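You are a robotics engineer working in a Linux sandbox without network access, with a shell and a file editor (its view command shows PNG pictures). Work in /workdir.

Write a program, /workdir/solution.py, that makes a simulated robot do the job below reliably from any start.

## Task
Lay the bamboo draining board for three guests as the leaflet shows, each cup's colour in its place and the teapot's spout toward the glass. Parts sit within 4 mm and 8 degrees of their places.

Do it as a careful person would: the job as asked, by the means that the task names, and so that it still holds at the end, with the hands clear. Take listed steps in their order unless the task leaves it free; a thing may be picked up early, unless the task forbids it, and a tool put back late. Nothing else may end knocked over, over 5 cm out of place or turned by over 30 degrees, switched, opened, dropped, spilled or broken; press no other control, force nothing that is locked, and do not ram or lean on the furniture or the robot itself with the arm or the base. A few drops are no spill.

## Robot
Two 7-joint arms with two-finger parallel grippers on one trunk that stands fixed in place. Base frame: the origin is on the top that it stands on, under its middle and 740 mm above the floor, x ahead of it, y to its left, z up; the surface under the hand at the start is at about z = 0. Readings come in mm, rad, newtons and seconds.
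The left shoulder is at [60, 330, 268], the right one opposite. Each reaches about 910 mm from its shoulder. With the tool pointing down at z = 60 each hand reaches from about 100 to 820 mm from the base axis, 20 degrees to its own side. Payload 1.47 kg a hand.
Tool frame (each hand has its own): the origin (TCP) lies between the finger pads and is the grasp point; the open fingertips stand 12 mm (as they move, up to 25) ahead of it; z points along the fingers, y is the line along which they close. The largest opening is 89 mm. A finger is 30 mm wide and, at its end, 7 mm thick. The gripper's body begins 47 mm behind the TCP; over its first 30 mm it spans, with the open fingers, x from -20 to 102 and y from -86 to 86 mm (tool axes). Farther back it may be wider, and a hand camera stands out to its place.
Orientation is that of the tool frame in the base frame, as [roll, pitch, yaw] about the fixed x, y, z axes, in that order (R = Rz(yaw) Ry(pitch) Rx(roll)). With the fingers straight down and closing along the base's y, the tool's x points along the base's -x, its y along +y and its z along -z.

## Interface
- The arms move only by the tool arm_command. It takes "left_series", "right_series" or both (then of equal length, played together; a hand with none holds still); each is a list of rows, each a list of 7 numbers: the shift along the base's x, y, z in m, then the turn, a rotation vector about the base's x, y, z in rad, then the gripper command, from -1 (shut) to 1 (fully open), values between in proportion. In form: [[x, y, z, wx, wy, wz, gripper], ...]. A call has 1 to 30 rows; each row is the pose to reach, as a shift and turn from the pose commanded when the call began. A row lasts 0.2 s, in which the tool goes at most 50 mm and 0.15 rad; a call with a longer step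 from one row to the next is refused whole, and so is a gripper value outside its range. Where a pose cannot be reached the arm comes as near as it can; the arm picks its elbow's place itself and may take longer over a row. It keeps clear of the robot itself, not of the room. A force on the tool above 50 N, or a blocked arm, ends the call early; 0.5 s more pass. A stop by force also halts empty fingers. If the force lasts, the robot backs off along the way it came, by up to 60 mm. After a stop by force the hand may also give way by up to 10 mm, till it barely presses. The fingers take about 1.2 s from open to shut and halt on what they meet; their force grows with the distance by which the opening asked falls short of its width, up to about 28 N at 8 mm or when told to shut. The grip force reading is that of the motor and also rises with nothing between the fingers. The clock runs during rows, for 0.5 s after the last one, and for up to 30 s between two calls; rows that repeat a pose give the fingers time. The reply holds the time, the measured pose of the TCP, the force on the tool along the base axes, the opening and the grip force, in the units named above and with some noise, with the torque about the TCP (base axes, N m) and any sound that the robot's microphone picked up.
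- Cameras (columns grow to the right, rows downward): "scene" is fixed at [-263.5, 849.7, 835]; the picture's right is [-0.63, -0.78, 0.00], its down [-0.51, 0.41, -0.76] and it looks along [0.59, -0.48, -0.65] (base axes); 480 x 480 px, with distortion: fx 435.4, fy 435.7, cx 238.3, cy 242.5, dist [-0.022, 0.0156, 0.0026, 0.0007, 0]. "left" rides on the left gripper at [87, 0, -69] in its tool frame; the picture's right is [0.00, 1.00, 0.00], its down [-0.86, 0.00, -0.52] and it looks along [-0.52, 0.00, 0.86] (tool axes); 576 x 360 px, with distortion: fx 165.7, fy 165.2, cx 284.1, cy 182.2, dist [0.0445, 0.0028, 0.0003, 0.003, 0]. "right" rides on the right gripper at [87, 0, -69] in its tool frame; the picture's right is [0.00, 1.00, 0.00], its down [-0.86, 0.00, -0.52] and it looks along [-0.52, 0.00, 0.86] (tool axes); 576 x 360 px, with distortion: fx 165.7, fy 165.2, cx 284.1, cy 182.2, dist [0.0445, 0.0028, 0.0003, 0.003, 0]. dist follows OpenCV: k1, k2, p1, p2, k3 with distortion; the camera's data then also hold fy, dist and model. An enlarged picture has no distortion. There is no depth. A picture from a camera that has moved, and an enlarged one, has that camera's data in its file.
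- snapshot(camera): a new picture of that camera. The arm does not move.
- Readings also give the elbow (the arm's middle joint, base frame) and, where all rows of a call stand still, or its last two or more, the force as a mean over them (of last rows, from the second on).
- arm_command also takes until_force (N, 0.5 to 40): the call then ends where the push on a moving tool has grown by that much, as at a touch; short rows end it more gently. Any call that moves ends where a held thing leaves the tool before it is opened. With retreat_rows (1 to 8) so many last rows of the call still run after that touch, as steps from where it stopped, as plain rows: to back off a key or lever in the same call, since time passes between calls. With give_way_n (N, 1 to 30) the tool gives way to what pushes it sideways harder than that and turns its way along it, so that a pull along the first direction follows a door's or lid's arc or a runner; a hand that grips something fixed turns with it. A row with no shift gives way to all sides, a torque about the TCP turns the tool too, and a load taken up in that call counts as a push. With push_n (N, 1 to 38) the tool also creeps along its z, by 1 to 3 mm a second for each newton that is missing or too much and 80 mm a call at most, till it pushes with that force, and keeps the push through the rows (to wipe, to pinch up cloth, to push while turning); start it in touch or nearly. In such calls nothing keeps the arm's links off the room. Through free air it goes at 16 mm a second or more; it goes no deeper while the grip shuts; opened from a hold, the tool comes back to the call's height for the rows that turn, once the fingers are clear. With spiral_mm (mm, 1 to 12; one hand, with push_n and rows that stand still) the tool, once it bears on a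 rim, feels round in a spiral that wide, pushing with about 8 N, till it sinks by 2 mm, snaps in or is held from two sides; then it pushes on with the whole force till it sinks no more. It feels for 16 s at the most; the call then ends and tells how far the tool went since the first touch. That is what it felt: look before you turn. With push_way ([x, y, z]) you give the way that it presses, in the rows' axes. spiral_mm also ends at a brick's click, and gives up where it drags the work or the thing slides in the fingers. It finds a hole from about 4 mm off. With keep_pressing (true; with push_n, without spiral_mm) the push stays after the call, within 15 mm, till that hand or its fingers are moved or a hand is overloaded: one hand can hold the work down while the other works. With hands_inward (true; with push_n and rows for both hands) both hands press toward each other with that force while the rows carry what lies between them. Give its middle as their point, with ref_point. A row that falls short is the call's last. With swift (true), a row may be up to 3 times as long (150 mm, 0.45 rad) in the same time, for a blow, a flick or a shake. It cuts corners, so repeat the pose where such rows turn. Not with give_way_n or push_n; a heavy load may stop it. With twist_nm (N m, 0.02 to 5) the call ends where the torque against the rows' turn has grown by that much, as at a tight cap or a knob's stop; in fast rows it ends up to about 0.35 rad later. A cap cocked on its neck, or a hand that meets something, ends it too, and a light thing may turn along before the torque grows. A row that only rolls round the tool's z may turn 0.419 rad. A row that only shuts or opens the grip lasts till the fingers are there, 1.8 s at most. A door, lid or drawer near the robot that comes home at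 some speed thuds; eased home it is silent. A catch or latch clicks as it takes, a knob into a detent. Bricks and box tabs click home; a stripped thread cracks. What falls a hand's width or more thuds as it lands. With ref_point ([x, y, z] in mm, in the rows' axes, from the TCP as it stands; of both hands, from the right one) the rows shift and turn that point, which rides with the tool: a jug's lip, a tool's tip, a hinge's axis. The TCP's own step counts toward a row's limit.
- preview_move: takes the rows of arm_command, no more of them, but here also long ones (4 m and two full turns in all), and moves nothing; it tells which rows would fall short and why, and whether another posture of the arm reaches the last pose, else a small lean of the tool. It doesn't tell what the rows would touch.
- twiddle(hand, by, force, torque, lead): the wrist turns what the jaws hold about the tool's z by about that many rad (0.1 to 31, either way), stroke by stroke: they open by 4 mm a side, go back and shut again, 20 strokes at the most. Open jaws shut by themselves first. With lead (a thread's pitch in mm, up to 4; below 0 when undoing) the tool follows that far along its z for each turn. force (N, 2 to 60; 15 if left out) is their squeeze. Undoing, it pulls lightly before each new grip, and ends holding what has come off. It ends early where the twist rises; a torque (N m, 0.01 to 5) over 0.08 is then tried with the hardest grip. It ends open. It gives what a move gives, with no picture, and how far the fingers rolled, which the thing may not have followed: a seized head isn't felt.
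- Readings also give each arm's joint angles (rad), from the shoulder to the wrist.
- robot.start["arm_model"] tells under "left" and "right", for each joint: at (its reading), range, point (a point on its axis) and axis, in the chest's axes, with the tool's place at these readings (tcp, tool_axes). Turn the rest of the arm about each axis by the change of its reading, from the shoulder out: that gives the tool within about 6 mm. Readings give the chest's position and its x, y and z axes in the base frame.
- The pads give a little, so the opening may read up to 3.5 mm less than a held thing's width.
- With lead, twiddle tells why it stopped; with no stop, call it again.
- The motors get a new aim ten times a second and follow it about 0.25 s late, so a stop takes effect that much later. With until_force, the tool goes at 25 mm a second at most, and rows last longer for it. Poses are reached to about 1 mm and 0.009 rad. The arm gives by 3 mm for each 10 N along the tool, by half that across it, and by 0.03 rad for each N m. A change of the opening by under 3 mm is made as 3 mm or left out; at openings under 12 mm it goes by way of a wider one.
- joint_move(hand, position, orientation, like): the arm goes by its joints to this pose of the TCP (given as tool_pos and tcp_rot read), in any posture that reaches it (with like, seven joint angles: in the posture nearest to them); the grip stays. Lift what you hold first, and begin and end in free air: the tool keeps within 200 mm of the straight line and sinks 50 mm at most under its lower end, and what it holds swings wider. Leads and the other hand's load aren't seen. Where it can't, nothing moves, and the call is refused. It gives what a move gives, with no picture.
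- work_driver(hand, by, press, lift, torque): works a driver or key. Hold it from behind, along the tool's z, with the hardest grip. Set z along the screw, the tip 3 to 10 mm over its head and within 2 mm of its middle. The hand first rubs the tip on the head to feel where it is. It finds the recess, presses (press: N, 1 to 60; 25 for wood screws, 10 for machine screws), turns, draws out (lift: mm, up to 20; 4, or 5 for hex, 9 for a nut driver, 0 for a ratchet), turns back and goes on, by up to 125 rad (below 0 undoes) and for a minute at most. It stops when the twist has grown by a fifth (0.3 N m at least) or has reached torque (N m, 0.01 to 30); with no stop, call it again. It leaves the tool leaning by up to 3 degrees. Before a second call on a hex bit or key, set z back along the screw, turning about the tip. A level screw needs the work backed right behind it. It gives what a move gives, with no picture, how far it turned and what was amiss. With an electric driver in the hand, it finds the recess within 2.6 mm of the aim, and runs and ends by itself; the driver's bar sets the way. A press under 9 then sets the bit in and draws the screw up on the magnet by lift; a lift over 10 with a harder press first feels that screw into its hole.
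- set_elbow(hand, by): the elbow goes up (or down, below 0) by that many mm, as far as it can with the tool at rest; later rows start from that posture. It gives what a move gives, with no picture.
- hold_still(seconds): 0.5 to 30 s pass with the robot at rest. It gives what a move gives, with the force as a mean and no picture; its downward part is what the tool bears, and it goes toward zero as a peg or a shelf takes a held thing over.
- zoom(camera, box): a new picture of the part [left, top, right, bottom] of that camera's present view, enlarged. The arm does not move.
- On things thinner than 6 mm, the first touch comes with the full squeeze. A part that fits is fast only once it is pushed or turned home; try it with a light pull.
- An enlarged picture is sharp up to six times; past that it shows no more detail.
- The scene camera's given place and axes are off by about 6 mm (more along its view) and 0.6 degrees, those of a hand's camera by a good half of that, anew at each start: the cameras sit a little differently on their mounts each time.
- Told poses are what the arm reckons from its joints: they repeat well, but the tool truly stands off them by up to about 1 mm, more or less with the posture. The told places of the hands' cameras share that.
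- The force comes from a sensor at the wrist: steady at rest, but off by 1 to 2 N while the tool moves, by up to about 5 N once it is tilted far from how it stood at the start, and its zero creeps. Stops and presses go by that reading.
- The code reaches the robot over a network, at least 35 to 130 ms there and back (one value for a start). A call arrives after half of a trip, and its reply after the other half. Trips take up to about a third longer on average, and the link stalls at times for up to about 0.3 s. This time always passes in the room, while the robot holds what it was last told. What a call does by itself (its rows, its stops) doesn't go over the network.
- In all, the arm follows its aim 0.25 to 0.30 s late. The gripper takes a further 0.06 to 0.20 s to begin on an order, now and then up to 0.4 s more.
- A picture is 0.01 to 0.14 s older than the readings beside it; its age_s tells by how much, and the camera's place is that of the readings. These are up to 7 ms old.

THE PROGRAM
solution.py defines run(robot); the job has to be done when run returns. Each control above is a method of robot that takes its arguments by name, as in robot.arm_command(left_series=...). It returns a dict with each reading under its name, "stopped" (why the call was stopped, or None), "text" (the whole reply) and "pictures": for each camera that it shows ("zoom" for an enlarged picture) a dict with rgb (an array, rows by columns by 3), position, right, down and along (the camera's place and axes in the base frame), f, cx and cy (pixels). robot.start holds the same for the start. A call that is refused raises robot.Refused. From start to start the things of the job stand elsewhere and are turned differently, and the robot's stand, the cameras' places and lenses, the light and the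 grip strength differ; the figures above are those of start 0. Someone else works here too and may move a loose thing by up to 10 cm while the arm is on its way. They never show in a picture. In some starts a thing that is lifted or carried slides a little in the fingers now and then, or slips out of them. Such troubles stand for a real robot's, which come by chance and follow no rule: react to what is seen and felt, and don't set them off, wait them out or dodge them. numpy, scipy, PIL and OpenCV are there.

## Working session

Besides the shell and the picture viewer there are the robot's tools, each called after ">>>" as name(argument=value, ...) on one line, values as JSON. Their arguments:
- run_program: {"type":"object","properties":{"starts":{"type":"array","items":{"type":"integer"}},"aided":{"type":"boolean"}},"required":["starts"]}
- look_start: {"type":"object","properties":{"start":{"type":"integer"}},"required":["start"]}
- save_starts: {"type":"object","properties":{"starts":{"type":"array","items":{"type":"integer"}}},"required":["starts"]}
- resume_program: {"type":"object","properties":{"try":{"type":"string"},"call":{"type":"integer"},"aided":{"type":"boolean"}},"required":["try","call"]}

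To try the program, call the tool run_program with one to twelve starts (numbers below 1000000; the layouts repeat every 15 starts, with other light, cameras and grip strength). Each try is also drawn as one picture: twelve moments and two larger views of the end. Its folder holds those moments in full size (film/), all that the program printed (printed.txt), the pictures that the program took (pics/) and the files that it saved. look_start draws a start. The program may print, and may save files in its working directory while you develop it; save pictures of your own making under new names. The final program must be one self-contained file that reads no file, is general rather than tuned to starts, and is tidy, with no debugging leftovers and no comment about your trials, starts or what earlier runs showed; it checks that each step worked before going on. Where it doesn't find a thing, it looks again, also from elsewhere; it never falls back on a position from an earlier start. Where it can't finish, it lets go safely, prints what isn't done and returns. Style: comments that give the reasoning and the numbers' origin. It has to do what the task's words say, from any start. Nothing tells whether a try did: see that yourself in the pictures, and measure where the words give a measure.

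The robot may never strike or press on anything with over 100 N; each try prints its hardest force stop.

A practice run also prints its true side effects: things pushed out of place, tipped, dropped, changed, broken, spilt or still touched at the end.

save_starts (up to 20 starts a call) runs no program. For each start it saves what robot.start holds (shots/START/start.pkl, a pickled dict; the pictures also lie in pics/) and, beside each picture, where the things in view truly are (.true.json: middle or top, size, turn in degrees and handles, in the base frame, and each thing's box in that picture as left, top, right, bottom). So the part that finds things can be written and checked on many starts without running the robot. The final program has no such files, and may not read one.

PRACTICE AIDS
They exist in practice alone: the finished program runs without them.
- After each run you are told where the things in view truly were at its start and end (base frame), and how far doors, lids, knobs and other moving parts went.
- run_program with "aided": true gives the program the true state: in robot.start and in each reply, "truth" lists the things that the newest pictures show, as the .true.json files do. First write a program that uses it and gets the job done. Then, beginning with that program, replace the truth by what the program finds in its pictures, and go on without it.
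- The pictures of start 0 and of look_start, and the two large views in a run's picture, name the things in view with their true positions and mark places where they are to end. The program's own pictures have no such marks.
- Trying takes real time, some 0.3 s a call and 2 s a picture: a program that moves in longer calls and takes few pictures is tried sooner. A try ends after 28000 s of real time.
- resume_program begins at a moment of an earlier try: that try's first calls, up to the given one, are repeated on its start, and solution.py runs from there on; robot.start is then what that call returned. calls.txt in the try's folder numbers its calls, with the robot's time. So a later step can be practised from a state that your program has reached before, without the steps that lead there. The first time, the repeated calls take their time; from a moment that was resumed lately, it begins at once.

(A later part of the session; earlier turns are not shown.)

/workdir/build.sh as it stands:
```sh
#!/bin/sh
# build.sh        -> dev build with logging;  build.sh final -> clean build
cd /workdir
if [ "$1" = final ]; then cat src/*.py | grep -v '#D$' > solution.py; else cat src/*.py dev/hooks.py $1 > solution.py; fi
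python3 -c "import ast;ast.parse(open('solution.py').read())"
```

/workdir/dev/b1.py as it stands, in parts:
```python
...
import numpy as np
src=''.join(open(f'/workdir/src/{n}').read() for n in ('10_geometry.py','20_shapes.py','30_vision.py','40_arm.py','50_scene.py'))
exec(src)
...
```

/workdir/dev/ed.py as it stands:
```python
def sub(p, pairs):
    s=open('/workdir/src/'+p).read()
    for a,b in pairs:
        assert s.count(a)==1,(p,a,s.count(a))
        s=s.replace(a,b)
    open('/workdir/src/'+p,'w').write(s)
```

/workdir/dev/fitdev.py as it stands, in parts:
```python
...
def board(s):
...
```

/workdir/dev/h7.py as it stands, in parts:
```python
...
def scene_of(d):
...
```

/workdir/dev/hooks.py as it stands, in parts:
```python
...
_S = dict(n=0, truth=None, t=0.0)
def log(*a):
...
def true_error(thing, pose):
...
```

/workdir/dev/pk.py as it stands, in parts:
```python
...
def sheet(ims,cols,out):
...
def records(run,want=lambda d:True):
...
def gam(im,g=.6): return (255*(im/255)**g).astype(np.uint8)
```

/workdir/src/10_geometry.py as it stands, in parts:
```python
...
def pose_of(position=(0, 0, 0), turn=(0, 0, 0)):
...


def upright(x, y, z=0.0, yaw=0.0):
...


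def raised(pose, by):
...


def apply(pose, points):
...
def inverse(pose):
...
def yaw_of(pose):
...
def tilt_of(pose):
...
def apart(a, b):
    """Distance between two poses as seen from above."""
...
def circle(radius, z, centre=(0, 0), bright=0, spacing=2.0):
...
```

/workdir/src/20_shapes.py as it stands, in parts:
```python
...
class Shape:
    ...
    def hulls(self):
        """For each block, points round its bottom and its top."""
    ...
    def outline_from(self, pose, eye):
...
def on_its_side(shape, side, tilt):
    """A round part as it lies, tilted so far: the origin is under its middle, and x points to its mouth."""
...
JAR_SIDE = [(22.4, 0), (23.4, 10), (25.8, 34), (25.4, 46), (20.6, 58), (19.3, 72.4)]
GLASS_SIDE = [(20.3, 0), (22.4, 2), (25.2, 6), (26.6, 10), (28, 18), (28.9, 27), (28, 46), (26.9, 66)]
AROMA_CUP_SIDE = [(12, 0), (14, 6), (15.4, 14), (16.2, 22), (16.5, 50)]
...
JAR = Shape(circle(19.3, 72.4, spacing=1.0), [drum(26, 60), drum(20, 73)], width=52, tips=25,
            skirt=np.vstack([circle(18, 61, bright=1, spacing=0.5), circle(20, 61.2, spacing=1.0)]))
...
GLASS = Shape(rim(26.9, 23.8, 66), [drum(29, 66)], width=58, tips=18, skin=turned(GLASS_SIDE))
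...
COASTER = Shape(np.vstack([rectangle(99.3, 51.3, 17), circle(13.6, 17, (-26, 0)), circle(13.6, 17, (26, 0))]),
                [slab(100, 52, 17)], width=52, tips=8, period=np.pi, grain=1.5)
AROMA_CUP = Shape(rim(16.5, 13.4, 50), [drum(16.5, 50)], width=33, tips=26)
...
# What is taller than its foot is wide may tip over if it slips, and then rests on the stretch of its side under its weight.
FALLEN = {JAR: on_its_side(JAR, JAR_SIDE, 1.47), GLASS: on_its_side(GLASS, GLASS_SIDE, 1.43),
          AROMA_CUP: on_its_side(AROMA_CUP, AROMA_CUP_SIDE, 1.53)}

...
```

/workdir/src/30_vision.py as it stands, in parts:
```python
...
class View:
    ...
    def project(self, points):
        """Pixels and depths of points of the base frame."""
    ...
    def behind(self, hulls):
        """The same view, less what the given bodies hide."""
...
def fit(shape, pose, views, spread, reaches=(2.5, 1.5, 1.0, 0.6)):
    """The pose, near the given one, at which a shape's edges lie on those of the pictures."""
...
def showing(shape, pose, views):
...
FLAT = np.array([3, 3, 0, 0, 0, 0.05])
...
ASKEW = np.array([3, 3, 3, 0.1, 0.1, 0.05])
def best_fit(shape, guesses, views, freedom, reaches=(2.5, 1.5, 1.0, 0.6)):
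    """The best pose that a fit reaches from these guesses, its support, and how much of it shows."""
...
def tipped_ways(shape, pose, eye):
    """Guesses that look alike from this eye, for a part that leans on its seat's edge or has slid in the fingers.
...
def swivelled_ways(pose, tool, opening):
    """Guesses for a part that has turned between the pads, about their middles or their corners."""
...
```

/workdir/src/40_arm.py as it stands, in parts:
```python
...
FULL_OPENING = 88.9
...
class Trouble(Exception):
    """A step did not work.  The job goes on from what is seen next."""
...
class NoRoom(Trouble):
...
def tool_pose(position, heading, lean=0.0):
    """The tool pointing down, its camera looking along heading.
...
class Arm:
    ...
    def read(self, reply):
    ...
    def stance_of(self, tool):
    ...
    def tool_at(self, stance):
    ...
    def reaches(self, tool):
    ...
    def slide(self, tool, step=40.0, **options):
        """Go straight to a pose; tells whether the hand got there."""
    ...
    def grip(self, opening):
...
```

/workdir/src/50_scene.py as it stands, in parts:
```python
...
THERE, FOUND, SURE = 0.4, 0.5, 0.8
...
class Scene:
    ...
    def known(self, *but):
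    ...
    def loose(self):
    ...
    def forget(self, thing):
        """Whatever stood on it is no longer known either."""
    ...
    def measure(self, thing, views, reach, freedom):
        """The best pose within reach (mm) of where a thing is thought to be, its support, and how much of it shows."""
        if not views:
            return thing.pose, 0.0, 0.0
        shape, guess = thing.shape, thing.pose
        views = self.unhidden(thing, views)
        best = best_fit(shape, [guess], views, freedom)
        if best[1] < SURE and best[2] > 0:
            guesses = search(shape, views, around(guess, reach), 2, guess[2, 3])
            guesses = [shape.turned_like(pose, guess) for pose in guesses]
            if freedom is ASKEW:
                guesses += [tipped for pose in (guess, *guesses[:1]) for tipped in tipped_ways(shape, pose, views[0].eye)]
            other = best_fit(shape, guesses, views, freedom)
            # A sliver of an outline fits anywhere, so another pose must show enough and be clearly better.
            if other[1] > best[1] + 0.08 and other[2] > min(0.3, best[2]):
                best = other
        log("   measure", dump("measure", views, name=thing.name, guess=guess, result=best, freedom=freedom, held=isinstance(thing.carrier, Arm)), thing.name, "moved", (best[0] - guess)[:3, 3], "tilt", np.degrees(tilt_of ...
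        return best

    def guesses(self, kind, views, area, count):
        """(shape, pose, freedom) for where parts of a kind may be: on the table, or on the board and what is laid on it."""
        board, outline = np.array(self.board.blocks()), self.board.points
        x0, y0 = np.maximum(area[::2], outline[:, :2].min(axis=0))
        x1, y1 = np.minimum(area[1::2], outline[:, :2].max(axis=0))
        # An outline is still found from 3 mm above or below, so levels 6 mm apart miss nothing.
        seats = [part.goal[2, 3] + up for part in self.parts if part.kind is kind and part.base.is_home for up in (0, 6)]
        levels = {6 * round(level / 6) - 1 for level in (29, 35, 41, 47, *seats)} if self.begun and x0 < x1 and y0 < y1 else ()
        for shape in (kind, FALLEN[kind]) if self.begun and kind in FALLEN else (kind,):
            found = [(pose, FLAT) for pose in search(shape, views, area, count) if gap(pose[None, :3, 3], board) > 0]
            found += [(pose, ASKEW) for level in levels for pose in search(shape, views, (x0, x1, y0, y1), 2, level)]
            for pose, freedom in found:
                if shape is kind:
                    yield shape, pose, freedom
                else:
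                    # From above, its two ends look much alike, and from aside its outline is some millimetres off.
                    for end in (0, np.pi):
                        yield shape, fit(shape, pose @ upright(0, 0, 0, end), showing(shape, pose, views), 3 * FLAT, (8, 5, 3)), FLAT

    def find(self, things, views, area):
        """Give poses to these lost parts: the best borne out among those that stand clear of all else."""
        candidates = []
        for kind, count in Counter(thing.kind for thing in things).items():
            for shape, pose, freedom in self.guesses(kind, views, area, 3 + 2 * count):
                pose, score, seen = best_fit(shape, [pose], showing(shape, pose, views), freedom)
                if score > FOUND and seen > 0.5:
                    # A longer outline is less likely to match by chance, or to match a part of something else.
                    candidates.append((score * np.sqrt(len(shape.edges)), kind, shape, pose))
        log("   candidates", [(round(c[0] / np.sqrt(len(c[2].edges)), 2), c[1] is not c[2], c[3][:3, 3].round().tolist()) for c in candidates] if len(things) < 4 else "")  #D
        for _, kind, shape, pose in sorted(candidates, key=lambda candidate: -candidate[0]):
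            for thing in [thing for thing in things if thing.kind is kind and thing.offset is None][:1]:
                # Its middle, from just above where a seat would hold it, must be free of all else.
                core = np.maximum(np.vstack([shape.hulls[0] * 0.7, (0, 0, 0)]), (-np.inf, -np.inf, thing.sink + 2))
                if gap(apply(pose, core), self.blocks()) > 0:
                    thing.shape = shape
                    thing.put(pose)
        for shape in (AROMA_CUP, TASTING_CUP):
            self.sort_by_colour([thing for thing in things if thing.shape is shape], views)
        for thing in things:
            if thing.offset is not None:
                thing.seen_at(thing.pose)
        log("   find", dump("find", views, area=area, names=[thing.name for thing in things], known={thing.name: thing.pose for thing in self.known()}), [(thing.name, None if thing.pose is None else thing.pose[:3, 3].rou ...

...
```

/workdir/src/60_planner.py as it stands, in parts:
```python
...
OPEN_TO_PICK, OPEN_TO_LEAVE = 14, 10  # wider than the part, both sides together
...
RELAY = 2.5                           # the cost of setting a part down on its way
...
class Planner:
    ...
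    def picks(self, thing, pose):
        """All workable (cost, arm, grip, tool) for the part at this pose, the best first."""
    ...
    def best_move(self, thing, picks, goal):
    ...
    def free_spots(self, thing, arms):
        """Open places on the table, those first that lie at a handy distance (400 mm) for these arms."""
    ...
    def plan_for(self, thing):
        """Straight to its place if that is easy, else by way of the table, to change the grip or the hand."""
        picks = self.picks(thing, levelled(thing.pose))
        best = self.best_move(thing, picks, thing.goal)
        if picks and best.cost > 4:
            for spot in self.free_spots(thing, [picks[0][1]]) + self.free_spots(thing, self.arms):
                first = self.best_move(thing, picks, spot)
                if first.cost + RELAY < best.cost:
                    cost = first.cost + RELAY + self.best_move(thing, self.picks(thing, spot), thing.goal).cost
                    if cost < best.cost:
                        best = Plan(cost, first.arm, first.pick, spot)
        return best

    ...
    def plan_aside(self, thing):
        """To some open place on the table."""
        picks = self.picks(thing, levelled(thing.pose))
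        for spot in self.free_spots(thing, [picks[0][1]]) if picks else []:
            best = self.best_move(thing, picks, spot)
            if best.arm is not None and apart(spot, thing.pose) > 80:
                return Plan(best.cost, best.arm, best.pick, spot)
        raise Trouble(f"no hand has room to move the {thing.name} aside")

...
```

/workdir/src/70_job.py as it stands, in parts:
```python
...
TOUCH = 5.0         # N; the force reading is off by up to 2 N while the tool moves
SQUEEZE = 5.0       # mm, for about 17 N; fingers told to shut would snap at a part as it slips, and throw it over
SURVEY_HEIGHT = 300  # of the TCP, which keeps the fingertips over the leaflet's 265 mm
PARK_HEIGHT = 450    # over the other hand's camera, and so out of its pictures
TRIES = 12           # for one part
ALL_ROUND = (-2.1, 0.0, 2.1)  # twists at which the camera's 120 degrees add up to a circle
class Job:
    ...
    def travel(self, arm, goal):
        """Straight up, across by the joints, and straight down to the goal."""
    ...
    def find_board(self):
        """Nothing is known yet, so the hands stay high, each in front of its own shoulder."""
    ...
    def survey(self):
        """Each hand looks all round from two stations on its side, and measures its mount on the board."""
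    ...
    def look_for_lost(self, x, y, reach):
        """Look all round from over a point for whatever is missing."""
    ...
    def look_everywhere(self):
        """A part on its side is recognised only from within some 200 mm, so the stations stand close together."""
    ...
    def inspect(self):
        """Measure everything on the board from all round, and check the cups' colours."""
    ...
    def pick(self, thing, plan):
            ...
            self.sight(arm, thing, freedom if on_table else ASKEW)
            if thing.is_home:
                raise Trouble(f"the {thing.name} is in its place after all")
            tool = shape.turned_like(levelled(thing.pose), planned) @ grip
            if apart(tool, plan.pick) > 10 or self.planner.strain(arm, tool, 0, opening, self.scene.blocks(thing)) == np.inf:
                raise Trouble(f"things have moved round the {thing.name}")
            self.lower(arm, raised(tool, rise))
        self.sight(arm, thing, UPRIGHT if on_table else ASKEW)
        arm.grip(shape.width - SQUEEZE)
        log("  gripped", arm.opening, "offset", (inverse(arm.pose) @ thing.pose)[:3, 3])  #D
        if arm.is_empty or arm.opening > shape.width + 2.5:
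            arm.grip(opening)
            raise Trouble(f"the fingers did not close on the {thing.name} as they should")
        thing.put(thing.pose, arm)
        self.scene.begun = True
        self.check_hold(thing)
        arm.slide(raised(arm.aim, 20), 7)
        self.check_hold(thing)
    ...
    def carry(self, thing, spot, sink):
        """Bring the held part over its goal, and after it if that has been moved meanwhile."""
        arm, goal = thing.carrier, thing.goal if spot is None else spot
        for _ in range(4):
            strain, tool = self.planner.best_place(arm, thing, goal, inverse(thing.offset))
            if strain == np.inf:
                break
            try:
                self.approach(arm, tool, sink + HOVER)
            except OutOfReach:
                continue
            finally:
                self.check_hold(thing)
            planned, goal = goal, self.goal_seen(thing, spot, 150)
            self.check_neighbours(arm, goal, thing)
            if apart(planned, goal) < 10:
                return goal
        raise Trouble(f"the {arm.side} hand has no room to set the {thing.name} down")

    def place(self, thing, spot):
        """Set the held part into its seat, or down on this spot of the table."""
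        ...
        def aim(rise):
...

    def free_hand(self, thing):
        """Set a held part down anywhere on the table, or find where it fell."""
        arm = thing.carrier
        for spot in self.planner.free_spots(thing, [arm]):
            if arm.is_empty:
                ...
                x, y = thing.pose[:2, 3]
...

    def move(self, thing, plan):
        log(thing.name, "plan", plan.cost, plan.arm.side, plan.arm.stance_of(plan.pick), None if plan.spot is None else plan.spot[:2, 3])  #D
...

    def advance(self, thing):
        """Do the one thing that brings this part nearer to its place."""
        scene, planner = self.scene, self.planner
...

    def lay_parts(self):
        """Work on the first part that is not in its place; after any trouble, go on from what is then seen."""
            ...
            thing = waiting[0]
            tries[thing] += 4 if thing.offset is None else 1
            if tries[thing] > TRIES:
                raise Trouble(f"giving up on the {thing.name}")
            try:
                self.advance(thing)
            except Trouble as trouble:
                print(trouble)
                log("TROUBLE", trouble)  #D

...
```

View /tmp/m.png

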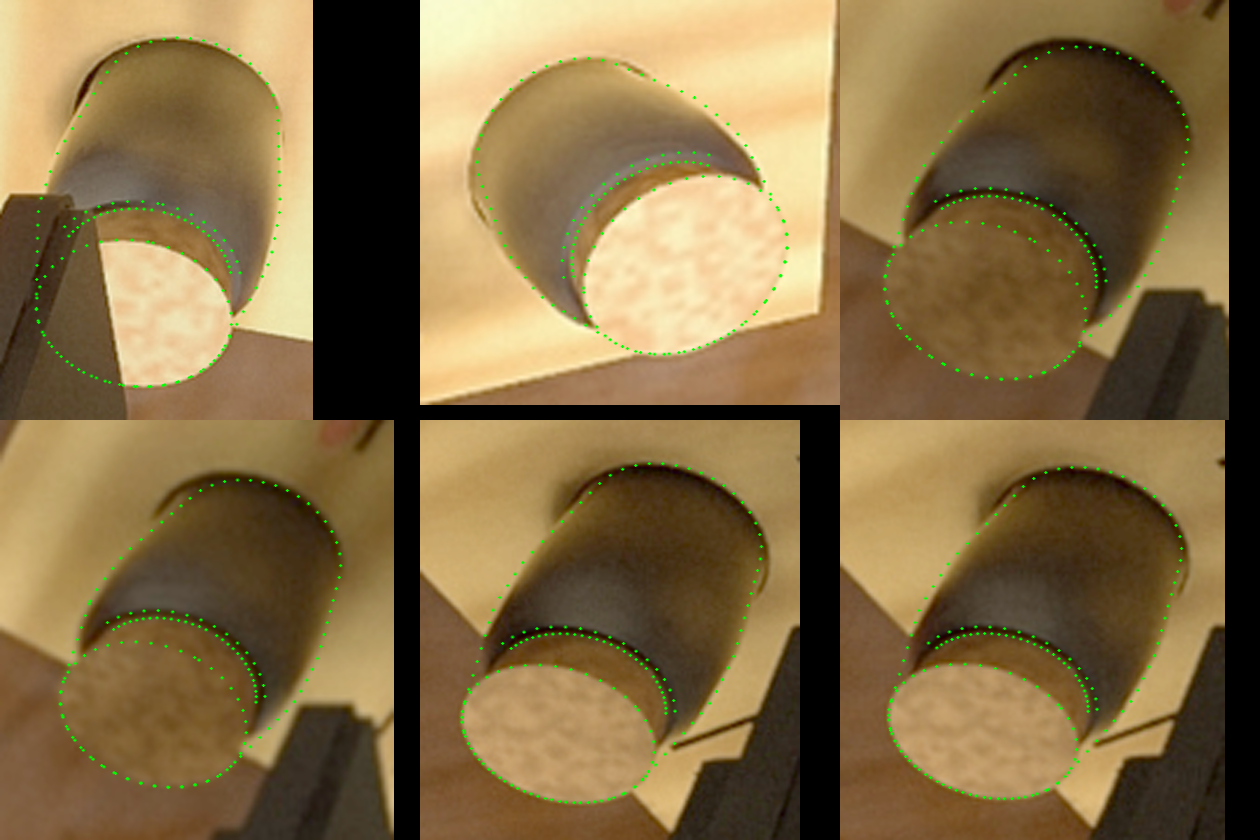

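```bash
cd /workdir && python3 - <<'E'
import sys; sys.path.insert(0,'dev')
from ed import sub
sub('50_scene.py',[('''                guesses += [tipped for pose in (guess, *guesses[:1]) for tipped in tipped_ways(shape, pose, views[0].eye)]
''','''                guesses += [tipped for pose in (guess, *guesses[:1]) for tipped in tipped_ways(shape, pose, views[0].eye)]
            if isinstance(thing.carrier, Arm) and best[1] < FOUND:
                guesses += swivelled_ways(guess, thing.carrier.pose, shape.width)
'''),
('''            for shape, pose, freedom in self.guesses(kind, views, area, 3 + 2 * count):
                pose, score, seen = best_fit(shape, [pose], showing(shape, pose, views), freedom)
''','''            # Those of the kind that are known already would be found again, whole or pieced together.
            twins = [apply(other.pose, other.shape.hulls[0]) for other in self.known() if other.kind is kind]
            unexplained = [view.behind(twins) for view in views] if twins else views
            for shape, pose, freedom in self.guesses(kind, unexplained, area, 3 + 2 * count):
                pose, score, seen = best_fit(shape, [pose], showing(shape, pose, unexplained), freedom)
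''')])
sub('60_planner.py',[('''                first = self.best_move(thing, picks, spot)
                if first.cost + RELAY < best.cost:
                    cost = first.cost + RELAY + self.best_move(thing, self.picks(thing, spot), thing.goal).cost
''','''                first = self.best_move(thing, picks, spot)
                # A poor grip counts only half for a part that is merely set down on the table.
                cost = first.cost / 2 + RELAY
                if cost < best.cost:
                    cost += self.best_move(thing, self.picks(thing, spot), thing.goal).cost
'''),
('''        raise Trouble(f"no hand has room to move the {thing.name} aside")''','''        raise NoRoom(f"no hand has room to move the {thing.name} aside")''')])
sub('70_job.py',[('''SQUEEZE = 5.0       # mm, for about 17 N; fingers told to shut would snap at a part as it slips, and throw it over
''','''SQUEEZE = 5.0       # mm, for about 17 N; fingers told to shut would snap at a part as it slips, and throw it over
FULL_SQUEEZE = 9.0  # for the coasters, which can't fall over, but swivel when they are held off their middle
'''),
('''        arm.grip(shape.width - SQUEEZE)
''','''        arm.grip(shape.width - (FULL_SQUEEZE if shape is COASTER else SQUEEZE))
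'''),
('''        """Bring the held part over its goal, and after it if that has been moved meanwhile."""''',
 '''        """Bring the held part over its goal, and once more if the goal has moved or the part has swivelled meanwhile."""'''),
('''            if apart(planned, goal) < 10:
                return goal
        raise Trouble(f"the {arm.side} hand has no room''','''            if apart(planned, goal) < 10 and tilt_of(thing.pose) < 0.2:
                return goal
        raise NoRoom(f"the {arm.side} hand has no room'''),
])
s=open('src/70_job.py').read()
a=s.index('    def free_hand(self, thing):'); b=s.index('    def move(self, thing, plan):')
s=s[:a]+'''    def let_down(self, thing, spots):
        """With the hand leaning as it is, lower a part that may hang anyhow till the table bears it."""
        arm = thing.carrier
        for spot in spots:
            radius, azimuth, *_ = arm.stance_of(tool_pose(spot[:3, 3], 0))
            try:
                self.travel(arm, arm.tool_at((radius, azimuth, 150, 0, arm.stance_of(arm.aim)[4])))
                break
            except OutOfReach:
                continue
        # Twice a touch is enough to swivel it level again.
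        arm.slide(raised(arm.aim, -arm.aim[2, 3]), 5, until_force=2 * TOUCH)

    def free_hand(self, thing):
        """Set a held part down anywhere on the table, or find where it fell."""
        arm = thing.carrier
        spots = self.planner.free_spots(thing, [arm])
        for spot in spots if not arm.is_empty else []:
            try:
                return self.place(thing, spot)
            except NoRoom:
                continue
            except Trouble as trouble:
                log("TROUBLE (free_hand)", trouble)  #D
                break
        if not arm.is_empty:
            self.let_down(thing, spots)
        # Even a part that has slipped may have landed between the fingertips.
        arm.grip(thing.shape.width + OPEN_TO_LEAVE)
        x, y = thing.pose[:2, 3]
        self.scene.forget(thing)
        self.look_for_lost(x, y, 300)
        if any(part.carrier is not None for part in self.scene.parts):
            self.inspect()

'''+s[b:]
open('src/70_job.py','w').write(s)
sub('70_job.py',[('''    def advance(self, thing):
''','''    def take_stock(self):
        """When a step keeps failing, something is not where it is thought to be: look at everything afresh."""
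        self.inspect()
        for part in self.scene.loose():
            self.scene.forget(part)
        self.look_for_lost(*self.scene.board.pose[:2, 3], 450)
        self.look_everywhere()

    def advance(self, thing):
'''),
('''            tries[thing] += 4 if thing.offset is None else 1
''','''            tries[thing] += 5 if thing.offset is None else 1
'''),
('''            try:
                self.advance(thing)
''','''            try:
                if tries[thing] % 5 == 0:
                    self.take_stock()
                else:
                    self.advance(thing)
'''),
('TRIES = 12           # for one part','TRIES = 18           # for one part; every fifth goes to a fresh look at everything')])
E
./build.sh; python3 dev/h7.py 017_start85:127,130 013_start16:38 017_start86:39 | cut -c1-250
```

```text
   candidates [(np.float64(0.77), False, [252.0, -111.0, 33.0])]
   find 0 [("blue cups' coaster", [252.0, -111.0, 33.0])]
127 1.1 [("blue cups' coaster", False, 91)]
   candidates [(np.float64(0.9), False, [252.0, -110.0, 32.0]), (np.float64(0.9), False, [252.0, -110.0, 32.0]), (np.float64(0.89), False, [252.0, -110.0, 32.0])]
   find 0 [("blue cups' coaster", [252.0, -110.0, 32.0])]
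130 1.2 [("blue cups' coaster", False, 91)]
   candidates [(np.float64(0.62), True, [240.0, -195.0, -0.0]), (np.float64(0.5), True, [285.0, 23.0, 41.0])]
   find 0 [('glass', [240.0, -195.0, -0.0])]
38 3.8 [('glass', True, 101)]
   candidates [(np.float64(0.65), True, [478.0, -163.0, -0.0])]
   find 0 [('glass', [478.0, -163.0, -0.0])]
39 3.3 [('glass', True, 12)]
```

```bash
cd /workdir && cat > dev/x9.py <<'E'

def _knock(job, name):
    thing=[p for p in job.scene.parts if p.name==name][0]
    for _ in range(3):
        try:
            plan=job.planner.plan_aside(thing); arm=plan.arm
            job.pick(thing,plan); goal=job.carry(thing,plan.spot,0); break
        except Trouble as t:
            log('TROUBLE knock',t)
            if thing.carrier is plan.arm: job.free_hand(thing)
    else: return
    for sign in (-1,1):
        hinge=pose_of(thing.pose[:3,3]); hinge[:3,:3]=arm.aim[:3,:3]
        tool=hinge@pose_of(turn=(0,-sign*0.75,0))@inverse(hinge)@arm.aim
        tool=raised(tool,-thing.pose[2,3]+thing.shape.width*.35+12)
        if arm.reaches(tool): break
    arm.slide(tool,10); arm.grip(FULL_OPENING); arm.slide(raised(arm.aim,120))
    x,y=thing.pose[:2,3]; job.scene.forget(thing); job.look_for_lost(x,y,300)
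    log('KNOCKED',name,thing.has_fallen,None if thing.pose is None else true_error(thing,thing.pose),[ (t['centre'],t.get('tilt')) for t in _S['truth'] if name.split()[-2] in t['name'] and name.split()[-1] in t['name'] and name.split()[0] in t['name']])
def _work(self):
    self.find_board(); self.survey(); self.look_everywhere()
    for name in ('leaf jar','green aroma cup'): _knock(self,name)
    for _ in range(3):
        self.lay_parts(); self.inspect()
        if all(part.is_home for part in self.scene.parts): break
Job.work=_work
E
./build.sh dev/x9.py
```

```text
(no output)
```

>>> run_program(starts=[83,84,89,100], aided=true)

```text
start 83: the program ran to its end; ended at 215 s after 174 calls; force stops 0; side effects: none; picture: runs/018_start83/film.png
truly, at the start (base frame, mm): bamboo draining board middle [320.0, 60.0, 18.0], turned -90.0 degrees; green aroma cup middle [239.0, -278.0, 25.0], turned 160.0 degrees; green tasting cup middle [489.0, -30.0, 16.0], turned -81.0 degrees; oblong coaster middle [288.0, 331.0, 9.0], turned -73.0 degrees; white aroma cup middle [235.0, -183.0, 25.0], turned -69.0 degrees; white tasting cup middle [226.0, -346.0, 16.0], turned 86.0 degrees; oblong coaster middle [381.0, 324.0, 9.0], turned -97.0 degrees; blue aroma cup middle [90.0, 65.0, 25.0], turned -74.0 degrees; blue tasting cup middle [430.0, -239.0, 16.0], turned -124.0 degrees; stone pot rest middle [116.0, 168.0, 9.0], turned -147.0 degrees; small clay teapot middle [507.0, 514.0, 25.0], turned -119.0 degrees; small clay lid middle [478.0, 331.0, 15.0], turned 121.0 degrees; glass sharing cup middle [529.0, -399.0, 33.0], turned -26.0 degrees; steel leaf sieve middle [371.0, -345.0, 13.0], turned -150.0 degrees; black leaf jar middle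 [475.0, -121.0, 37.0], turned -102.0 degrees; leaflet middle [644.0, 60.0, 133.0], turned -90.0 degrees
truly, at the end (base frame, mm): bamboo draining board middle [320.0, 60.0, 18.0], turned -90.0 degrees; green aroma cup middle [239.0, -278.0, 25.0], turned 160.0 degrees; green tasting cup middle [489.0, -30.0, 16.0], turned -81.0 degrees; oblong coaster middle [288.0, 331.0, 9.0], turned -73.0 degrees; white aroma cup middle [235.0, -183.0, 25.0], turned -69.0 degrees; white tasting cup middle [226.0, -346.0, 16.0], turned 86.0 degrees; oblong coaster middle [381.0, 324.0, 9.0], turned -97.0 degrees; blue aroma cup middle [90.0, 65.0, 25.0], turned -74.0 degrees; blue tasting cup middle [430.0, -239.0, 16.0], turned -124.0 degrees; stone pot rest middle [116.0, 168.0, 9.0], turned -147.0 degrees; small clay teapot middle [507.0, 514.0, 25.0], turned -119.0 degrees; small clay lid middle [478.0, 331.0, 15.0], turned 121.0 degrees; glass sharing cup middle [529.0, -399.0, 33.0], turned -26.0 degrees; steel leaf sieve middle [371.0, -345.0, 13.0], turned -150.0 degrees; black leaf jar middle [21.0, -150.0, 25.0], turned -34.0 degrees
no clear way for the left hand
no clear way for the left hand
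no clear way for the left hand
giving up on the leaf jar
Not done: leaf jar, pot rest, glass, teapot, sieve, lid, green cups' coaster, white cups' coaster, blue cups' coaster, green aroma cup, white aroma cup, blue aroma cup, green tasting cup, white tasting cup, blue tasting cup

start 84: the program ran to its end; ended at 198 s after 194 calls; force stops 0; side effects: none; picture: runs/018_start84/film.png
truly, at the start (base frame, mm): bamboo draining board middle [320.0, 160.0, 18.0], turned -90.0 degrees; green aroma cup middle [105.0, -13.0, 25.0], turned 22.0 degrees; green tasting cup middle [162.0, -116.0, 16.0], turned -67.0 degrees; oblong coaster middle [262.0, 581.0, 9.0], turned -89.0 degrees; white aroma cup middle [268.0, -59.0, 25.0], turned -18.0 degrees; white tasting cup middle [378.0, -132.0, 16.0], turned 13.0 degrees; oblong coaster middle [354.0, 463.0, 9.0], turned -100.0 degrees; blue aroma cup middle [231.0, -251.0, 25.0], turned -144.0 degrees; blue tasting cup middle [367.0, -374.0, 16.0], turned 110.0 degrees; stone pot rest middle [253.0, 398.0, 9.0], turned -180.0 degrees; small clay teapot middle [506.0, 581.0, 25.0], turned -87.0 degrees; small clay lid middle [524.0, 410.0, 15.0], turned 95.0 degrees; glass sharing cup middle [530.0, -144.0, 33.0], turned -176.0 degrees; steel leaf sieve middle [283.0, -155.0, 13.0], turned 87.0 degrees; black leaf jar middle [491.0, 116.0, 37.0], turned 99.0 degrees; leaflet middle [644.0, 160.0, 133.0], turned -90.0 degrees
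truly, at the end (base frame, mm): bamboo draining board middle [320.0, 160.0, 18.0], turned -90.0 degrees; oblong coaster middle [154.0, 467.0, 9.0], turned -94.0 degrees; green aroma cup middle [105.0, -13.0, 25.0], turned 22.0 degrees; green tasting cup middle [162.0, -116.0, 16.0], turned -67.0 degrees; oblong coaster middle [262.0, 581.0, 9.0], turned -89.0 degrees; white aroma cup middle [268.0, -59.0, 25.0], turned -18.0 degrees; white tasting cup middle [378.0, -132.0, 16.0], turned 13.0 degrees; oblong coaster middle [354.0, 463.0, 9.0], turned -100.0 degrees; blue aroma cup middle [231.0, -251.0, 25.0], turned -144.0 degrees; blue tasting cup middle [367.0, -374.0, 16.0], turned 110.0 degrees; stone pot rest middle [253.0, 398.0, 9.0], turned -180.0 degrees; small clay teapot middle [506.0, 581.0, 25.0], turned -87.0 degrees; small clay lid middle [524.0, 410.0, 15.0], turned 95.0 degrees; glass sharing cup middle [530.0, -144.0, 33.0], turned -176.0 degrees; steel leaf sieve middle [283.0, -155.0, 13.0], turned 87.0 degrees; black leaf jar middle [51.0, 87.0, 24.0], turned 135.0 degrees
no clear way for the right hand
no clear way for the right hand
no clear way for the right hand
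no clear way for the right hand
no clear way for the right hand
no clear way for the right hand
no clear way for the right hand
no clear way for the right hand
no clear way for the right hand
no clear way for the right hand
no clear way for the right hand
no clear way for the right hand
no clear way for the right hand
no clear way for the right hand
no clear way for the right hand
no clear way for the right hand
no clear way for the right hand
no clear way for the right hand
giving up on the leaf jar
Not done: leaf jar, pot rest, glass, teapot, sieve, lid, green cups' coaster, white cups' coaster, blue cups' coaster, green aroma cup, white aroma cup, blue aroma cup, green tasting cup, white tasting cup, blue tasting cup

start 89: the program ran to its end; ended at 268 s after 224 calls; force stops 0; side effects: none; picture: runs/018_start89/film.png
truly, at the start (base frame, mm): bamboo draining board middle [320.0, 160.0, 18.0], turned -90.0 degrees; oblong coaster middle [103.0, 132.0, 9.0], turned -121.0 degrees; green aroma cup middle [401.0, -217.0, 25.0], turned -175.0 degrees; green tasting cup middle [576.0, -292.0, 16.0], turned 120.0 degrees; oblong coaster middle [179.0, 453.0, 9.0], turned -61.0 degrees; white aroma cup middle [489.0, 72.0, 25.0], turned -9.0 degrees; white tasting cup middle [520.0, -112.0, 16.0], turned 90.0 degrees; oblong coaster middle [412.0, 599.0, 9.0], turned 75.0 degrees; blue aroma cup middle [361.0, -88.0, 25.0], turned -83.0 degrees; blue tasting cup middle [487.0, -322.0, 16.0], turned -78.0 degrees; stone pot rest middle [403.0, 412.0, 9.0], turned 48.0 degrees; small clay teapot middle [276.0, 639.0, 25.0], turned -95.0 degrees; small clay lid middle [517.0, 453.0, 15.0], turned 3.0 degrees; glass sharing cup middle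 [176.0, -285.0, 33.0], turned 103.0 degrees; steel leaf sieve middle [120.0, -30.0, 13.0], turned 97.0 degrees; black leaf jar middle [439.0, -101.0, 37.0], turned -108.0 degrees
truly, at the end (base frame, mm): bamboo draining board middle [320.0, 160.0, 18.0], turned -90.0 degrees; oblong coaster middle [103.0, 132.0, 9.0], turned -121.0 degrees; green aroma cup middle [36.0, -153.0, 16.0], turned -87.0 degrees; green tasting cup middle [576.0, -292.0, 16.0], turned 120.0 degrees; oblong coaster middle [179.0, 453.0, 9.0], turned -61.0 degrees; white aroma cup middle [489.0, 72.0, 25.0], turned -9.0 degrees; white tasting cup middle [520.0, -112.0, 16.0], turned 90.0 degrees; oblong coaster middle [412.0, 599.0, 9.0], turned 75.0 degrees; blue aroma cup middle [361.0, -88.0, 25.0], turned -83.0 degrees; blue tasting cup middle [487.0, -322.0, 16.0], turned -78.0 degrees; stone pot rest middle [403.0, 412.0, 9.0], turned 48.0 degrees; small clay teapot middle [276.0, 639.0, 25.0], turned -95.0 degrees; small clay lid middle [517.0, 453.0, 15.0], turned 3.0 degrees; glass sharing cup middle [176.0, -285.0, 33.0], turned 103.0 degrees; steel leaf sieve middle [120.0, -30.0, 13.0], turned 97.0 degrees; black leaf jar middle [320.0, -421.0, 24.0], turned -114.0 degrees
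no clear way for the left hand
no clear way for the left hand
no clear way for the left hand
no clear way for the left hand
no clear way for the left hand
no clear way for the left hand
no clear way for the left hand
giving up on the leaf jar
Not done: leaf jar, pot rest, glass, teapot, sieve, lid, green cups' coaster, white cups' coaster, blue cups' coaster, green aroma cup, white aroma cup, blue aroma cup, green tasting cup, white tasting cup, blue tasting cup

start 100: the program ran to its end; ended at 200 s after 192 calls; force stops 0; side effects: none; picture: runs/018_start100/film.png
truly, at the start (base frame, mm): bamboo draining board middle [320.0, 10.0, 18.0], turned -90.0 degrees; green tasting cup middle [168.0, -247.0, 16.0], turned -80.0 degrees; oblong coaster middle [344.0, 250.0, 9.0], turned 178.0 degrees; white aroma cup middle [377.0, -230.0, 25.0], turned 111.0 degrees; white tasting cup middle [434.0, -298.0, 16.0], turned -171.0 degrees; oblong coaster middle [500.0, 299.0, 9.0], turned 31.0 degrees; blue aroma cup middle [486.0, -217.0, 25.0], turned 154.0 degrees; blue tasting cup middle [251.0, -306.0, 16.0], turned -128.0 degrees; stone pot rest middle [339.0, 334.0, 9.0], turned -92.0 degrees; small clay teapot middle [519.0, 430.0, 25.0], turned -78.0 degrees; small clay lid middle [354.0, 445.0, 15.0], turned 60.0 degrees; glass sharing cup middle [224.0, -397.0, 33.0], turned -18.0 degrees; steel leaf sieve middle [373.0, -453.0, 13.0], turned 8.0 degrees; black leaf jar middle [355.0, -347.0, 37.0], turned 72.0 degrees; leaflet middle [646.0, 19.0, 133.0], turned -90.0 degrees
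truly, at the end (base frame, mm): bamboo draining board middle [320.0, 10.0, 18.0], turned -90.0 degrees; oblong coaster middle [167.0, 297.0, 9.0], turned 104.0 degrees; green aroma cup middle [105.0, -80.0, 25.0], turned -114.0 degrees; green tasting cup middle [168.0, -247.0, 16.0], turned -80.0 degrees; oblong coaster middle [344.0, 250.0, 9.0], turned 178.0 degrees; white aroma cup middle [377.0, -230.0, 25.0], turned 111.0 degrees; white tasting cup middle [434.0, -298.0, 16.0], turned -171.0 degrees; oblong coaster middle [500.0, 299.0, 9.0], turned 31.0 degrees; blue aroma cup middle [486.0, -217.0, 25.0], turned 154.0 degrees; blue tasting cup middle [251.0, -306.0, 16.0], turned -128.0 degrees; stone pot rest middle [339.0, 334.0, 9.0], turned -92.0 degrees; small clay teapot middle [519.0, 430.0, 25.0], turned -78.0 degrees; small clay lid middle [354.0, 445.0, 15.0], turned 60.0 degrees; glass sharing cup middle [224.0, -397.0, 33.0], turned -18.0 degrees; steel leaf sieve middle [373.0, -453.0, 13.0], turned 8.0 degrees; black leaf jar middle [64.0, 93.0, 37.0], turned 113.0 degrees
no clear way for the right hand
no clear way for the right hand
no clear way for the right hand
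no clear way for the right hand
no clear way for the right hand
no clear way for the right hand
no clear way for the right hand
no clear way for the right hand
no clear way for the right hand
no clear way for the right hand
no clear way for the right hand
no clear way for the right hand
no clear way for the right hand
no clear way for the right hand
no clear way for the right hand
no clear way for the right hand
no clear way for the right hand
no clear way for the right hand
giving up on the leaf jar
Not done: leaf jar, pot rest, glass, teapot, sieve, lid, green cups' coaster, white cups' coaster, blue cups' coaster, green aroma cup, white aroma cup, blue aroma cup, green tasting cup, white tasting cup, blue tasting cup
```

```bash
cd /workdir && for r in 83 84 89 100; do echo == $r; grep -vE "measure|hold|mount|board|leaflet" runs/018_start$r/log.txt | awk '$1>112' | sed 's/, / /g; s/   */ /g; s/np.float64//g' | cut -c1-200 | uniq | head -24; done
```

```text
== 83
 137.2 travel left [[330.0 0.9 450.0 0.0 0.0] [612.55 -0.83 155.54 0.04 0.0]]
 152.0 gripped 49.0 offset [0.41 -0.59 47.88]
 154.8 travel left [[613.88 -0.83 127.92 0.04 0.0] [430.0 -0.83 127.92 0.04 0.0] [430.0 -1.53 127.92 1.53 0.02] [464.79 -1.53 127.92 1.53 0.02]]
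 173.0 travel left [[464.49 -1.6 184.32 1.6 -0.73] [465.64 -1.53 300.0 0.0 0.0]]
 177.9 REFUSED joint_move it found no way there; nothing moved {'position': [80.35 -135.09 300.0] 'orientation': [-3.14 0.0 -1.53]}
 177.9 travel left [[465.06 -1.56 242.16 0.8 -0.37] [460.0 -1.53 300.0 0.0 0.0]]
 177.9 REFUSED joint_move it found no way there; nothing moved {'position': [80.1 -129.45 300.0] 'orientation': [-3.14 0.0 -1.53]}
 177.9 candidates []
 177.9 find 10 [('leaf jar' None)]
 177.9 KNOCKED leaf jar False None [([21.0 -150.0 25.0] 95)]
 183.8 TROUBLE knock no clear way for the left hand
 183.8 candidates 
 183.8 find 11 [('leaf jar' None) ('pot rest' None) ('glass' None) ('teapot' None) ('sieve' None) ('lid' None) ("green cups' coaster" None) ("white cups' coaster" None) ("blue cups' coaster" None) ('g
 183.8 TROUBLE no clear way for the left hand
 183.8 candidates 
 183.8 find 12 [('leaf jar' None) ('pot rest' None) ('glass' None) ('teapot' None) ('sieve' None) ('lid' None) ("green cups' coaster" None) ("white cups' coaster" None) ("blue cups' coaster" None) ('g
 183.8 TROUBLE no clear way for the left hand
 183.8 candidates 
 183.8 find 13 [('leaf jar' None) ('pot rest' None) ('glass' None) ('teapot' None) ('sieve' None) ('lid' None) ("green cups' coaster" None) ("white cups' coaster" None) ("blue cups' coaster" None) ('g
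 183.8 TROUBLE no clear way for the left hand
 214.8 real 340.67 cpu 126.6
== 84
 133.2 travel right [[553.42 1.08 180.0 2.1 0.0] [618.81 0.8 155.54 -0.02 0.0]]
 145.8 gripped 50.7 offset [0.36 -0.26 48.25]
 147.9 travel right [[620.45 0.8 128.5 -0.02 0.0] [437.22 1.53 128.5 -0.74 -0.0]]
 155.9 PREVIEW right hand would fall short: row 5 6 7 8 (row 5: the arm would meet the robot's body; short by 5.0 mm and 0.07 rad; no clear posture reaches the last pose from here; it does with the to
 155.9 PREVIEW right hand would fall short: row 5 6 7 8 (row 5: the arm would meet the other arm; short by 9.0 mm and 0.122 rad; another posture of the arm reaches the last pose)
 161.6 travel right [[448.46 1.51 164.9 -0.72 0.34] [437.0 1.53 300.0 -2.1 0.0]]
 165.0 travel right [[437.0 1.53 300.0 -2.1 0.0] [437.0 1.53 300.0 0.0 0.0]]
 165.0 REFUSED joint_move it found no way there; nothing moved {'position': [79.18 106.79 300.0] 'orientation': [3.14 0.0 1.53]}
 165.0 travel right [[437.0 1.53 300.0 -2.1 0.0] [437.0 1.53 300.0 0.0 0.0]]
 165.0 REFUSED joint_move it found no way there; nothing moved {'position': [79.18 106.79 300.0] 'orientation': [3.14 0.0 1.53]}
 165.0 travel right [[437.0 1.53 300.0 -2.1 0.0] [360.0 1.53 300.0 0.0 0.0]]
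 169.9 travel right [[360.0 1.53 300.0 0.0 0.0] [430.0 1.53 300.0 0.0 0.0] [430.0 1.53 300.0 2.1 0.0] [437.0 1.53 300.0 2.1 0.0]]
 169.9 REFUSED joint_move it found no way there; nothing moved {'position': [78.87 99.79 300.0] 'orientation': [3.14 0.0 1.53]}
 169.9 travel right [[360.0 1.53 300.0 0.0 0.0] [430.0 1.53 300.0 0.0 0.0] [430.0 1.53 300.0 2.1 0.0] [437.0 1.53 300.0 2.1 0.0]]
 169.9 REFUSED joint_move it found no way there; nothing moved {'position': [78.87 99.79 300.0] 'orientation': [3.14 0.0 1.53]}
 169.9 travel right [[360.0 1.53 300.0 0.0 0.0] [360.0 1.53 300.0 2.1 0.0]]
 174.8 candidates [((0.64) False [219.0 299.0 44.0]) ((0.63) False [225.0 307.0 35.0]) ((0.64) False [225.0 295.0 57.0]) ((0.59) True [52.0 85.0 -0.0])]
 174.8 find 9 [('leaf jar' [219.0 299.0 44.0])]
 174.8 KNOCKED leaf jar False err [170.7 213.5 56.0] ttilt 91 [([51.0 87.0 24.0] 91)]
 183.6 TROUBLE knock no clear way for the right hand
 183.6 leaf jar plan 1.86 left [161.96 -0.2 93.4 -0.07 0.17] None
 183.6 TROUBLE (move) no clear way for the right hand
 183.6 TROUBLE no clear way for the right hand
 183.6 leaf jar plan 1.86 left [161.96 -0.2 93.4 -0.07 0.17] None
== 89
 136.4 travel right [[555.0 1.08 180.0 2.1 0.0] [442.63 0.54 155.54 -0.02 0.0]]
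 149.0 gripped 49.9 offset [0.58 -0.01 48.3]
 151.3 travel right [[443.82 0.54 128.2 -0.02 0.0] [335.58 -0.31 128.2 0.05 0.02]]
 163.4 travel right [[302.72 -0.32 245.13 0.05 -0.73] [337.75 -0.31 300.0 2.1 0.0]]
 171.6 travel right [[337.75 -0.31 300.0 2.1 0.0] [337.75 -0.31 300.0 0.0 0.0]]
 176.4 travel right [[337.75 -0.31 300.0 0.0 0.0] [337.75 -0.31 300.0 -2.1 0.0]]
 181.4 candidates [((0.82) False [514.0 -157.0 0.0]) ((0.51) True [331.0 -426.0 -0.0])]
 181.4 find 11 [('leaf jar' [514.0 -157.0 0.0])]
 181.4 KNOCKED leaf jar False err [193.8 263.8 12.5] ttilt 91 [([320.0 -421.0 24.0] 91)]
 181.4 travel right [[337.75 -0.31 300.0 -2.1 0.0] [330.0 -0.9 450.0 0.0 0.0]]
 189.6 travel left [[330.0 0.9 450.0 0.0 0.0] [644.74 -1.01 134.82 -0.03 0.0]]
 202.9 gripped 32.3 offset [-0.61 0.23 50.67]
 205.2 travel left [[645.0 -1.01 145.49 -0.03 0.0] [430.0 -1.01 145.49 -0.03 0.0] [430.0 -1.52 145.49 1.53 0.0] [463.97 -1.52 145.49 1.53 0.0]]
 225.0 travel left [[463.73 -1.6 180.43 1.6 -0.75] [463.55 -1.53 300.0 0.0 0.0]]
 231.6 REFUSED joint_move it found no way there; nothing moved {'position': [80.38 -132.9 300.0] 'orientation': [3.14 0.0 -1.53]}
 231.6 travel left [[463.64 -1.56 240.21 0.8 -0.37] [460.0 -1.53 300.0 0.0 0.0]]
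 231.6 REFUSED joint_move it found no way there; nothing moved {'position': [80.23 -129.36 300.0] 'orientation': [3.14 0.0 -1.53]}
 231.6 candidates []
 231.6 find 19 [('green aroma cup' None)]
 231.6 KNOCKED green aroma cup False None [([36.0 -153.0 16.0] 89)]
 231.6 leaf jar plan 0.03 left [665.93 -0.82 47.54 -0.75 0.0] None
 237.1 TROUBLE (move) no clear way for the left hand
 237.1 TROUBLE no clear way for the left hand
 237.1 leaf jar plan 0.23 left [665.93 -0.82 47.54 2.13 0.0] None
== 100
 131.3 travel right [[428.17 0.92 180.0 2.1 0.0] [295.74 -0.05 155.54 0.05 0.0]]
 143.5 gripped 50.3 offset [0.09 -0.08 49.0]
 145.4 travel right [[296.37 -0.06 143.06 0.06 0.0] [444.13 1.53 143.06 -0.74 0.03]]
 152.0 PREVIEW right hand would fall short: row 6 7 8 (row 6: the arm would meet the robot's body; short by 9.0 mm and 0.122 rad; no clear posture reaches the last pose from here; it does with the too
 152.0 PREVIEW right hand would fall short: row 4 5 6 7 8 (row 4: the arm would meet the other arm; short by 10.0 mm and 0.14 rad; another posture of the arm reaches the last pose)
 158.4 travel right [[452.41 1.51 170.9 -0.73 0.27] [443.2 1.53 300.0 -2.1 0.0]]
 161.8 travel right [[443.2 1.53 300.0 -2.1 0.0] [443.2 1.53 300.0 0.0 0.0]]
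 161.8 REFUSED joint_move it found no way there; nothing moved {'position': [79.38 112.67 300.0] 'orientation': [3.14 0.0 1.53]}
 161.8 travel right [[443.2 1.53 300.0 -2.1 0.0] [443.2 1.53 300.0 0.0 0.0]]
 161.8 REFUSED joint_move it found no way there; nothing moved {'position': [79.38 112.67 300.0] 'orientation': [3.14 0.0 1.53]}
 161.8 travel right [[443.2 1.53 300.0 -2.1 0.0] [360.0 1.53 300.0 0.0 0.0]]
 166.8 travel right [[360.0 1.53 300.0 0.0 0.0] [430.0 1.53 300.0 0.0 0.0] [430.0 1.53 300.0 2.1 0.0] [443.2 1.53 300.0 2.1 0.0]]
 166.8 REFUSED joint_move it found no way there; nothing moved {'position': [78.8 99.48 300.0] 'orientation': [3.14 0.0 1.53]}
 166.8 travel right [[360.0 1.53 300.0 0.0 0.0] [430.0 1.53 300.0 0.0 0.0] [430.0 1.53 300.0 2.1 0.0] [443.2 1.53 300.0 2.1 0.0]]
 166.8 REFUSED joint_move it found no way there; nothing moved {'position': [78.8 99.48 300.0] 'orientation': [3.14 0.0 1.53]}
 166.8 travel right [[360.0 1.53 300.0 0.0 0.0] [360.0 1.53 300.0 2.1 0.0]]
 171.8 candidates [((0.81) False [63.0 94.0 0.0])]
 171.8 find 11 [('leaf jar' [63.0 94.0 0.0])]
 171.8 KNOCKED leaf jar False err [-0.5 1.0 -0.5] ttilt 0 [([64.0 93.0 37.0] 0)]
 171.8 TROUBLE knock no clear way for the right hand
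 171.8 leaf jar plan 0.06 right [424.13 1.56 47.54 -0.78 0.0] None
 181.7 TROUBLE (move) no clear way for the right hand
 181.7 TROUBLE no clear way for the right hand
 181.7 leaf jar plan 0.66 left [235.91 -1.56 47.54 2.34 0.0] None
```

```bash
cd /workdir && python3 - <<'E'
import sys; sys.path.insert(0,'dev')
from ed import sub
sub('20_shapes.py',[('''FALLEN = {JAR: on_its_side(JAR, JAR_SIDE, 1.47), GLASS: on_its_side(GLASS, GLASS_SIDE, 1.43),
          AROMA_CUP: on_its_side(AROMA_CUP, AROMA_CUP_SIDE, 1.53)}''','''FALLEN = {JAR: on_its_side(JAR, JAR_SIDE, 1.6), GLASS: on_its_side(GLASS, GLASS_SIDE, 1.53),
          AROMA_CUP: on_its_side(AROMA_CUP, AROMA_CUP_SIDE, 1.55)}''')])
sub('50_scene.py',[('''                        yield shape, fit(shape, pose @ upright(0, 0, 0, end), showing(shape, pose, views), 3 * FLAT, (8, 5, 3)), FLAT
''','''                        yield shape, fit(shape, pose @ upright(0, 0, 0, end), showing(shape, pose, views), 3 * FLAT, (8, 5, 3)), ASKEW
'''),
('''            # Those of the kind that are known already would be found again, whole or pieced together.
            twins = [apply(other.pose, other.shape.hulls[0]) for other in self.known() if other.kind is kind]
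            unexplained = [view.behind(twins) for view in views] if twins else views
''','''            # The edges of known parts are accounted for, and could pass for this kind's; but it may stand on some of them.
            bases = [base for part in self.parts if part.kind is kind and part.base.is_home for base in (part.base, part.base.base)]
            hulls = [apply(part.pose, hull) for part in self.parts if part.offset is not None and part not in bases for hull in part.shape.hulls]
            unexplained = [view.behind(hulls) for view in views] if hulls else views
''')])
E
python3 dev/h7.py 018_start89:11 018_start84:9 017_start85:127,130 013_start16:38,42,44 017_start86:39 | sed 's/np.float64//g' | grep -v find | cut -c1-250
```

```text
   candidates [((0.59), True, [331.0, -426.0, -2.0])]
11 3.2 [('leaf jar', True, 155)]
   candidates [((0.7), True, [52.0, 85.0, -2.0])]
9 4.8 [('leaf jar', True, -135)]
   candidates [((0.77), False, [252.0, -111.0, 33.0])]
127 0.9 [("blue cups' coaster", False, 91)]
   candidates [((0.9), False, [252.0, -110.0, 32.0]), ((0.9), False, [252.0, -110.0, 32.0]), ((0.89), False, [252.0, -110.0, 32.0])]
130 1.4 [("blue cups' coaster", False, 91)]
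   candidates [((0.5), True, [285.0, 23.0, 42.0]), ((0.52), True, [286.0, 22.0, 43.0])]
38 6.7 [('glass', True, 88)]
   candidates []
42 5.5 []
   candidates []
44 7.8 []
   candidates [((0.81), True, [475.0, -164.0, -0.0])]
39 5.8 [('glass', True, 13)]
```

```bash
cd /workdir && cat > dev/h12.py <<'E'
import sys; sys.path.insert(0,'/workdir/dev')
from h7 import *
ims=[]
for a in sys.argv[1:]:
    run,n,x,y=a.split(':'); x,y=float(x),float(y)
    for d in records(run,lambda d:d['n']==int(n)):
        sc=scene_of(d); part=[p for p in sc.parts if p.name in d['names']][0]; sh=FALLEN[part.kind]
        hulls=[apply(p.pose,h) for p in sc.parts if p.offset is not None for h in p.shape.hulls]
        V=[v.behind(hulls) for v in d['views']]; C=[]
        for s,pose,fr in sc.guesses(part.kind,V,d['area'],5):
            if s is sh and apart(pose,upright(x,y))<40:
                p,score,seen=best_fit(s,[pose],showing(s,pose,V),fr); C.append((score,p)); print(run,n,p[:3,3].round(),'yaw %.0f tilt %.1f sup %.2f seen %.2f'%(np.degrees(yaw_of(p)),np.degrees(tilt_of(p)),score,seen))
        p=max(C,key=lambda c:c[0])[1] if C else upright(x,y)
        for v in showing(sh,p,V)[:3]:
            px,z=v.project(sh.outline_from(p,v.eye)[:,:3]); lo=np.maximum(px.min(0)-25,0).astype(int); hi=(px.max(0)+25).astype(int); s=380/max(hi-lo)
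            im=gam(v.rgb,.6); im[v.free==0]=im[v.free==0]*(1,.6,1)
            im=cv2.resize(im[lo[1]:hi[1],lo[0]:hi[0]],None,fx=s,fy=s,interpolation=cv2.INTER_CUBIC)
            for q in px[::3]: cv2.circle(im,tuple(np.round(((q-lo+.5)*s-.5)*16).astype(int)),14,(0,255,0),-1,cv2.LINE_AA,4)
            ims.append(im)
sheet(ims,4,'/tmp/m.png')
E
python3 dev/h12.py 013_start16:38:240:-195 013_start16:42:240:-195 018_start89:11:320:-421 018_start84:9:51:87
```

```text
013_start16 38 [ 242. -196.   -3.] yaw 108 tilt 1.5 sup 0.38 seen 3.22
013_start16 38 [ 242. -189.   -3.] yaw -77 tilt 2.2 sup 0.37 seen 2.86
018_start89 11 [ 334. -427.   -0.] yaw -24 tilt 2.0 sup 0.42 seen 3.34
018_start89 11 [ 331. -426.   -2.] yaw 155 tilt 1.9 sup 0.59 seen 3.05
018_start84 9 [52. 85. -2.] yaw -135 tilt 2.4 sup 0.70 seen 3.55
018_start84 9 [54. 86. -4.] yaw 45 tilt 2.8 sup 0.48 seen 3.07
```

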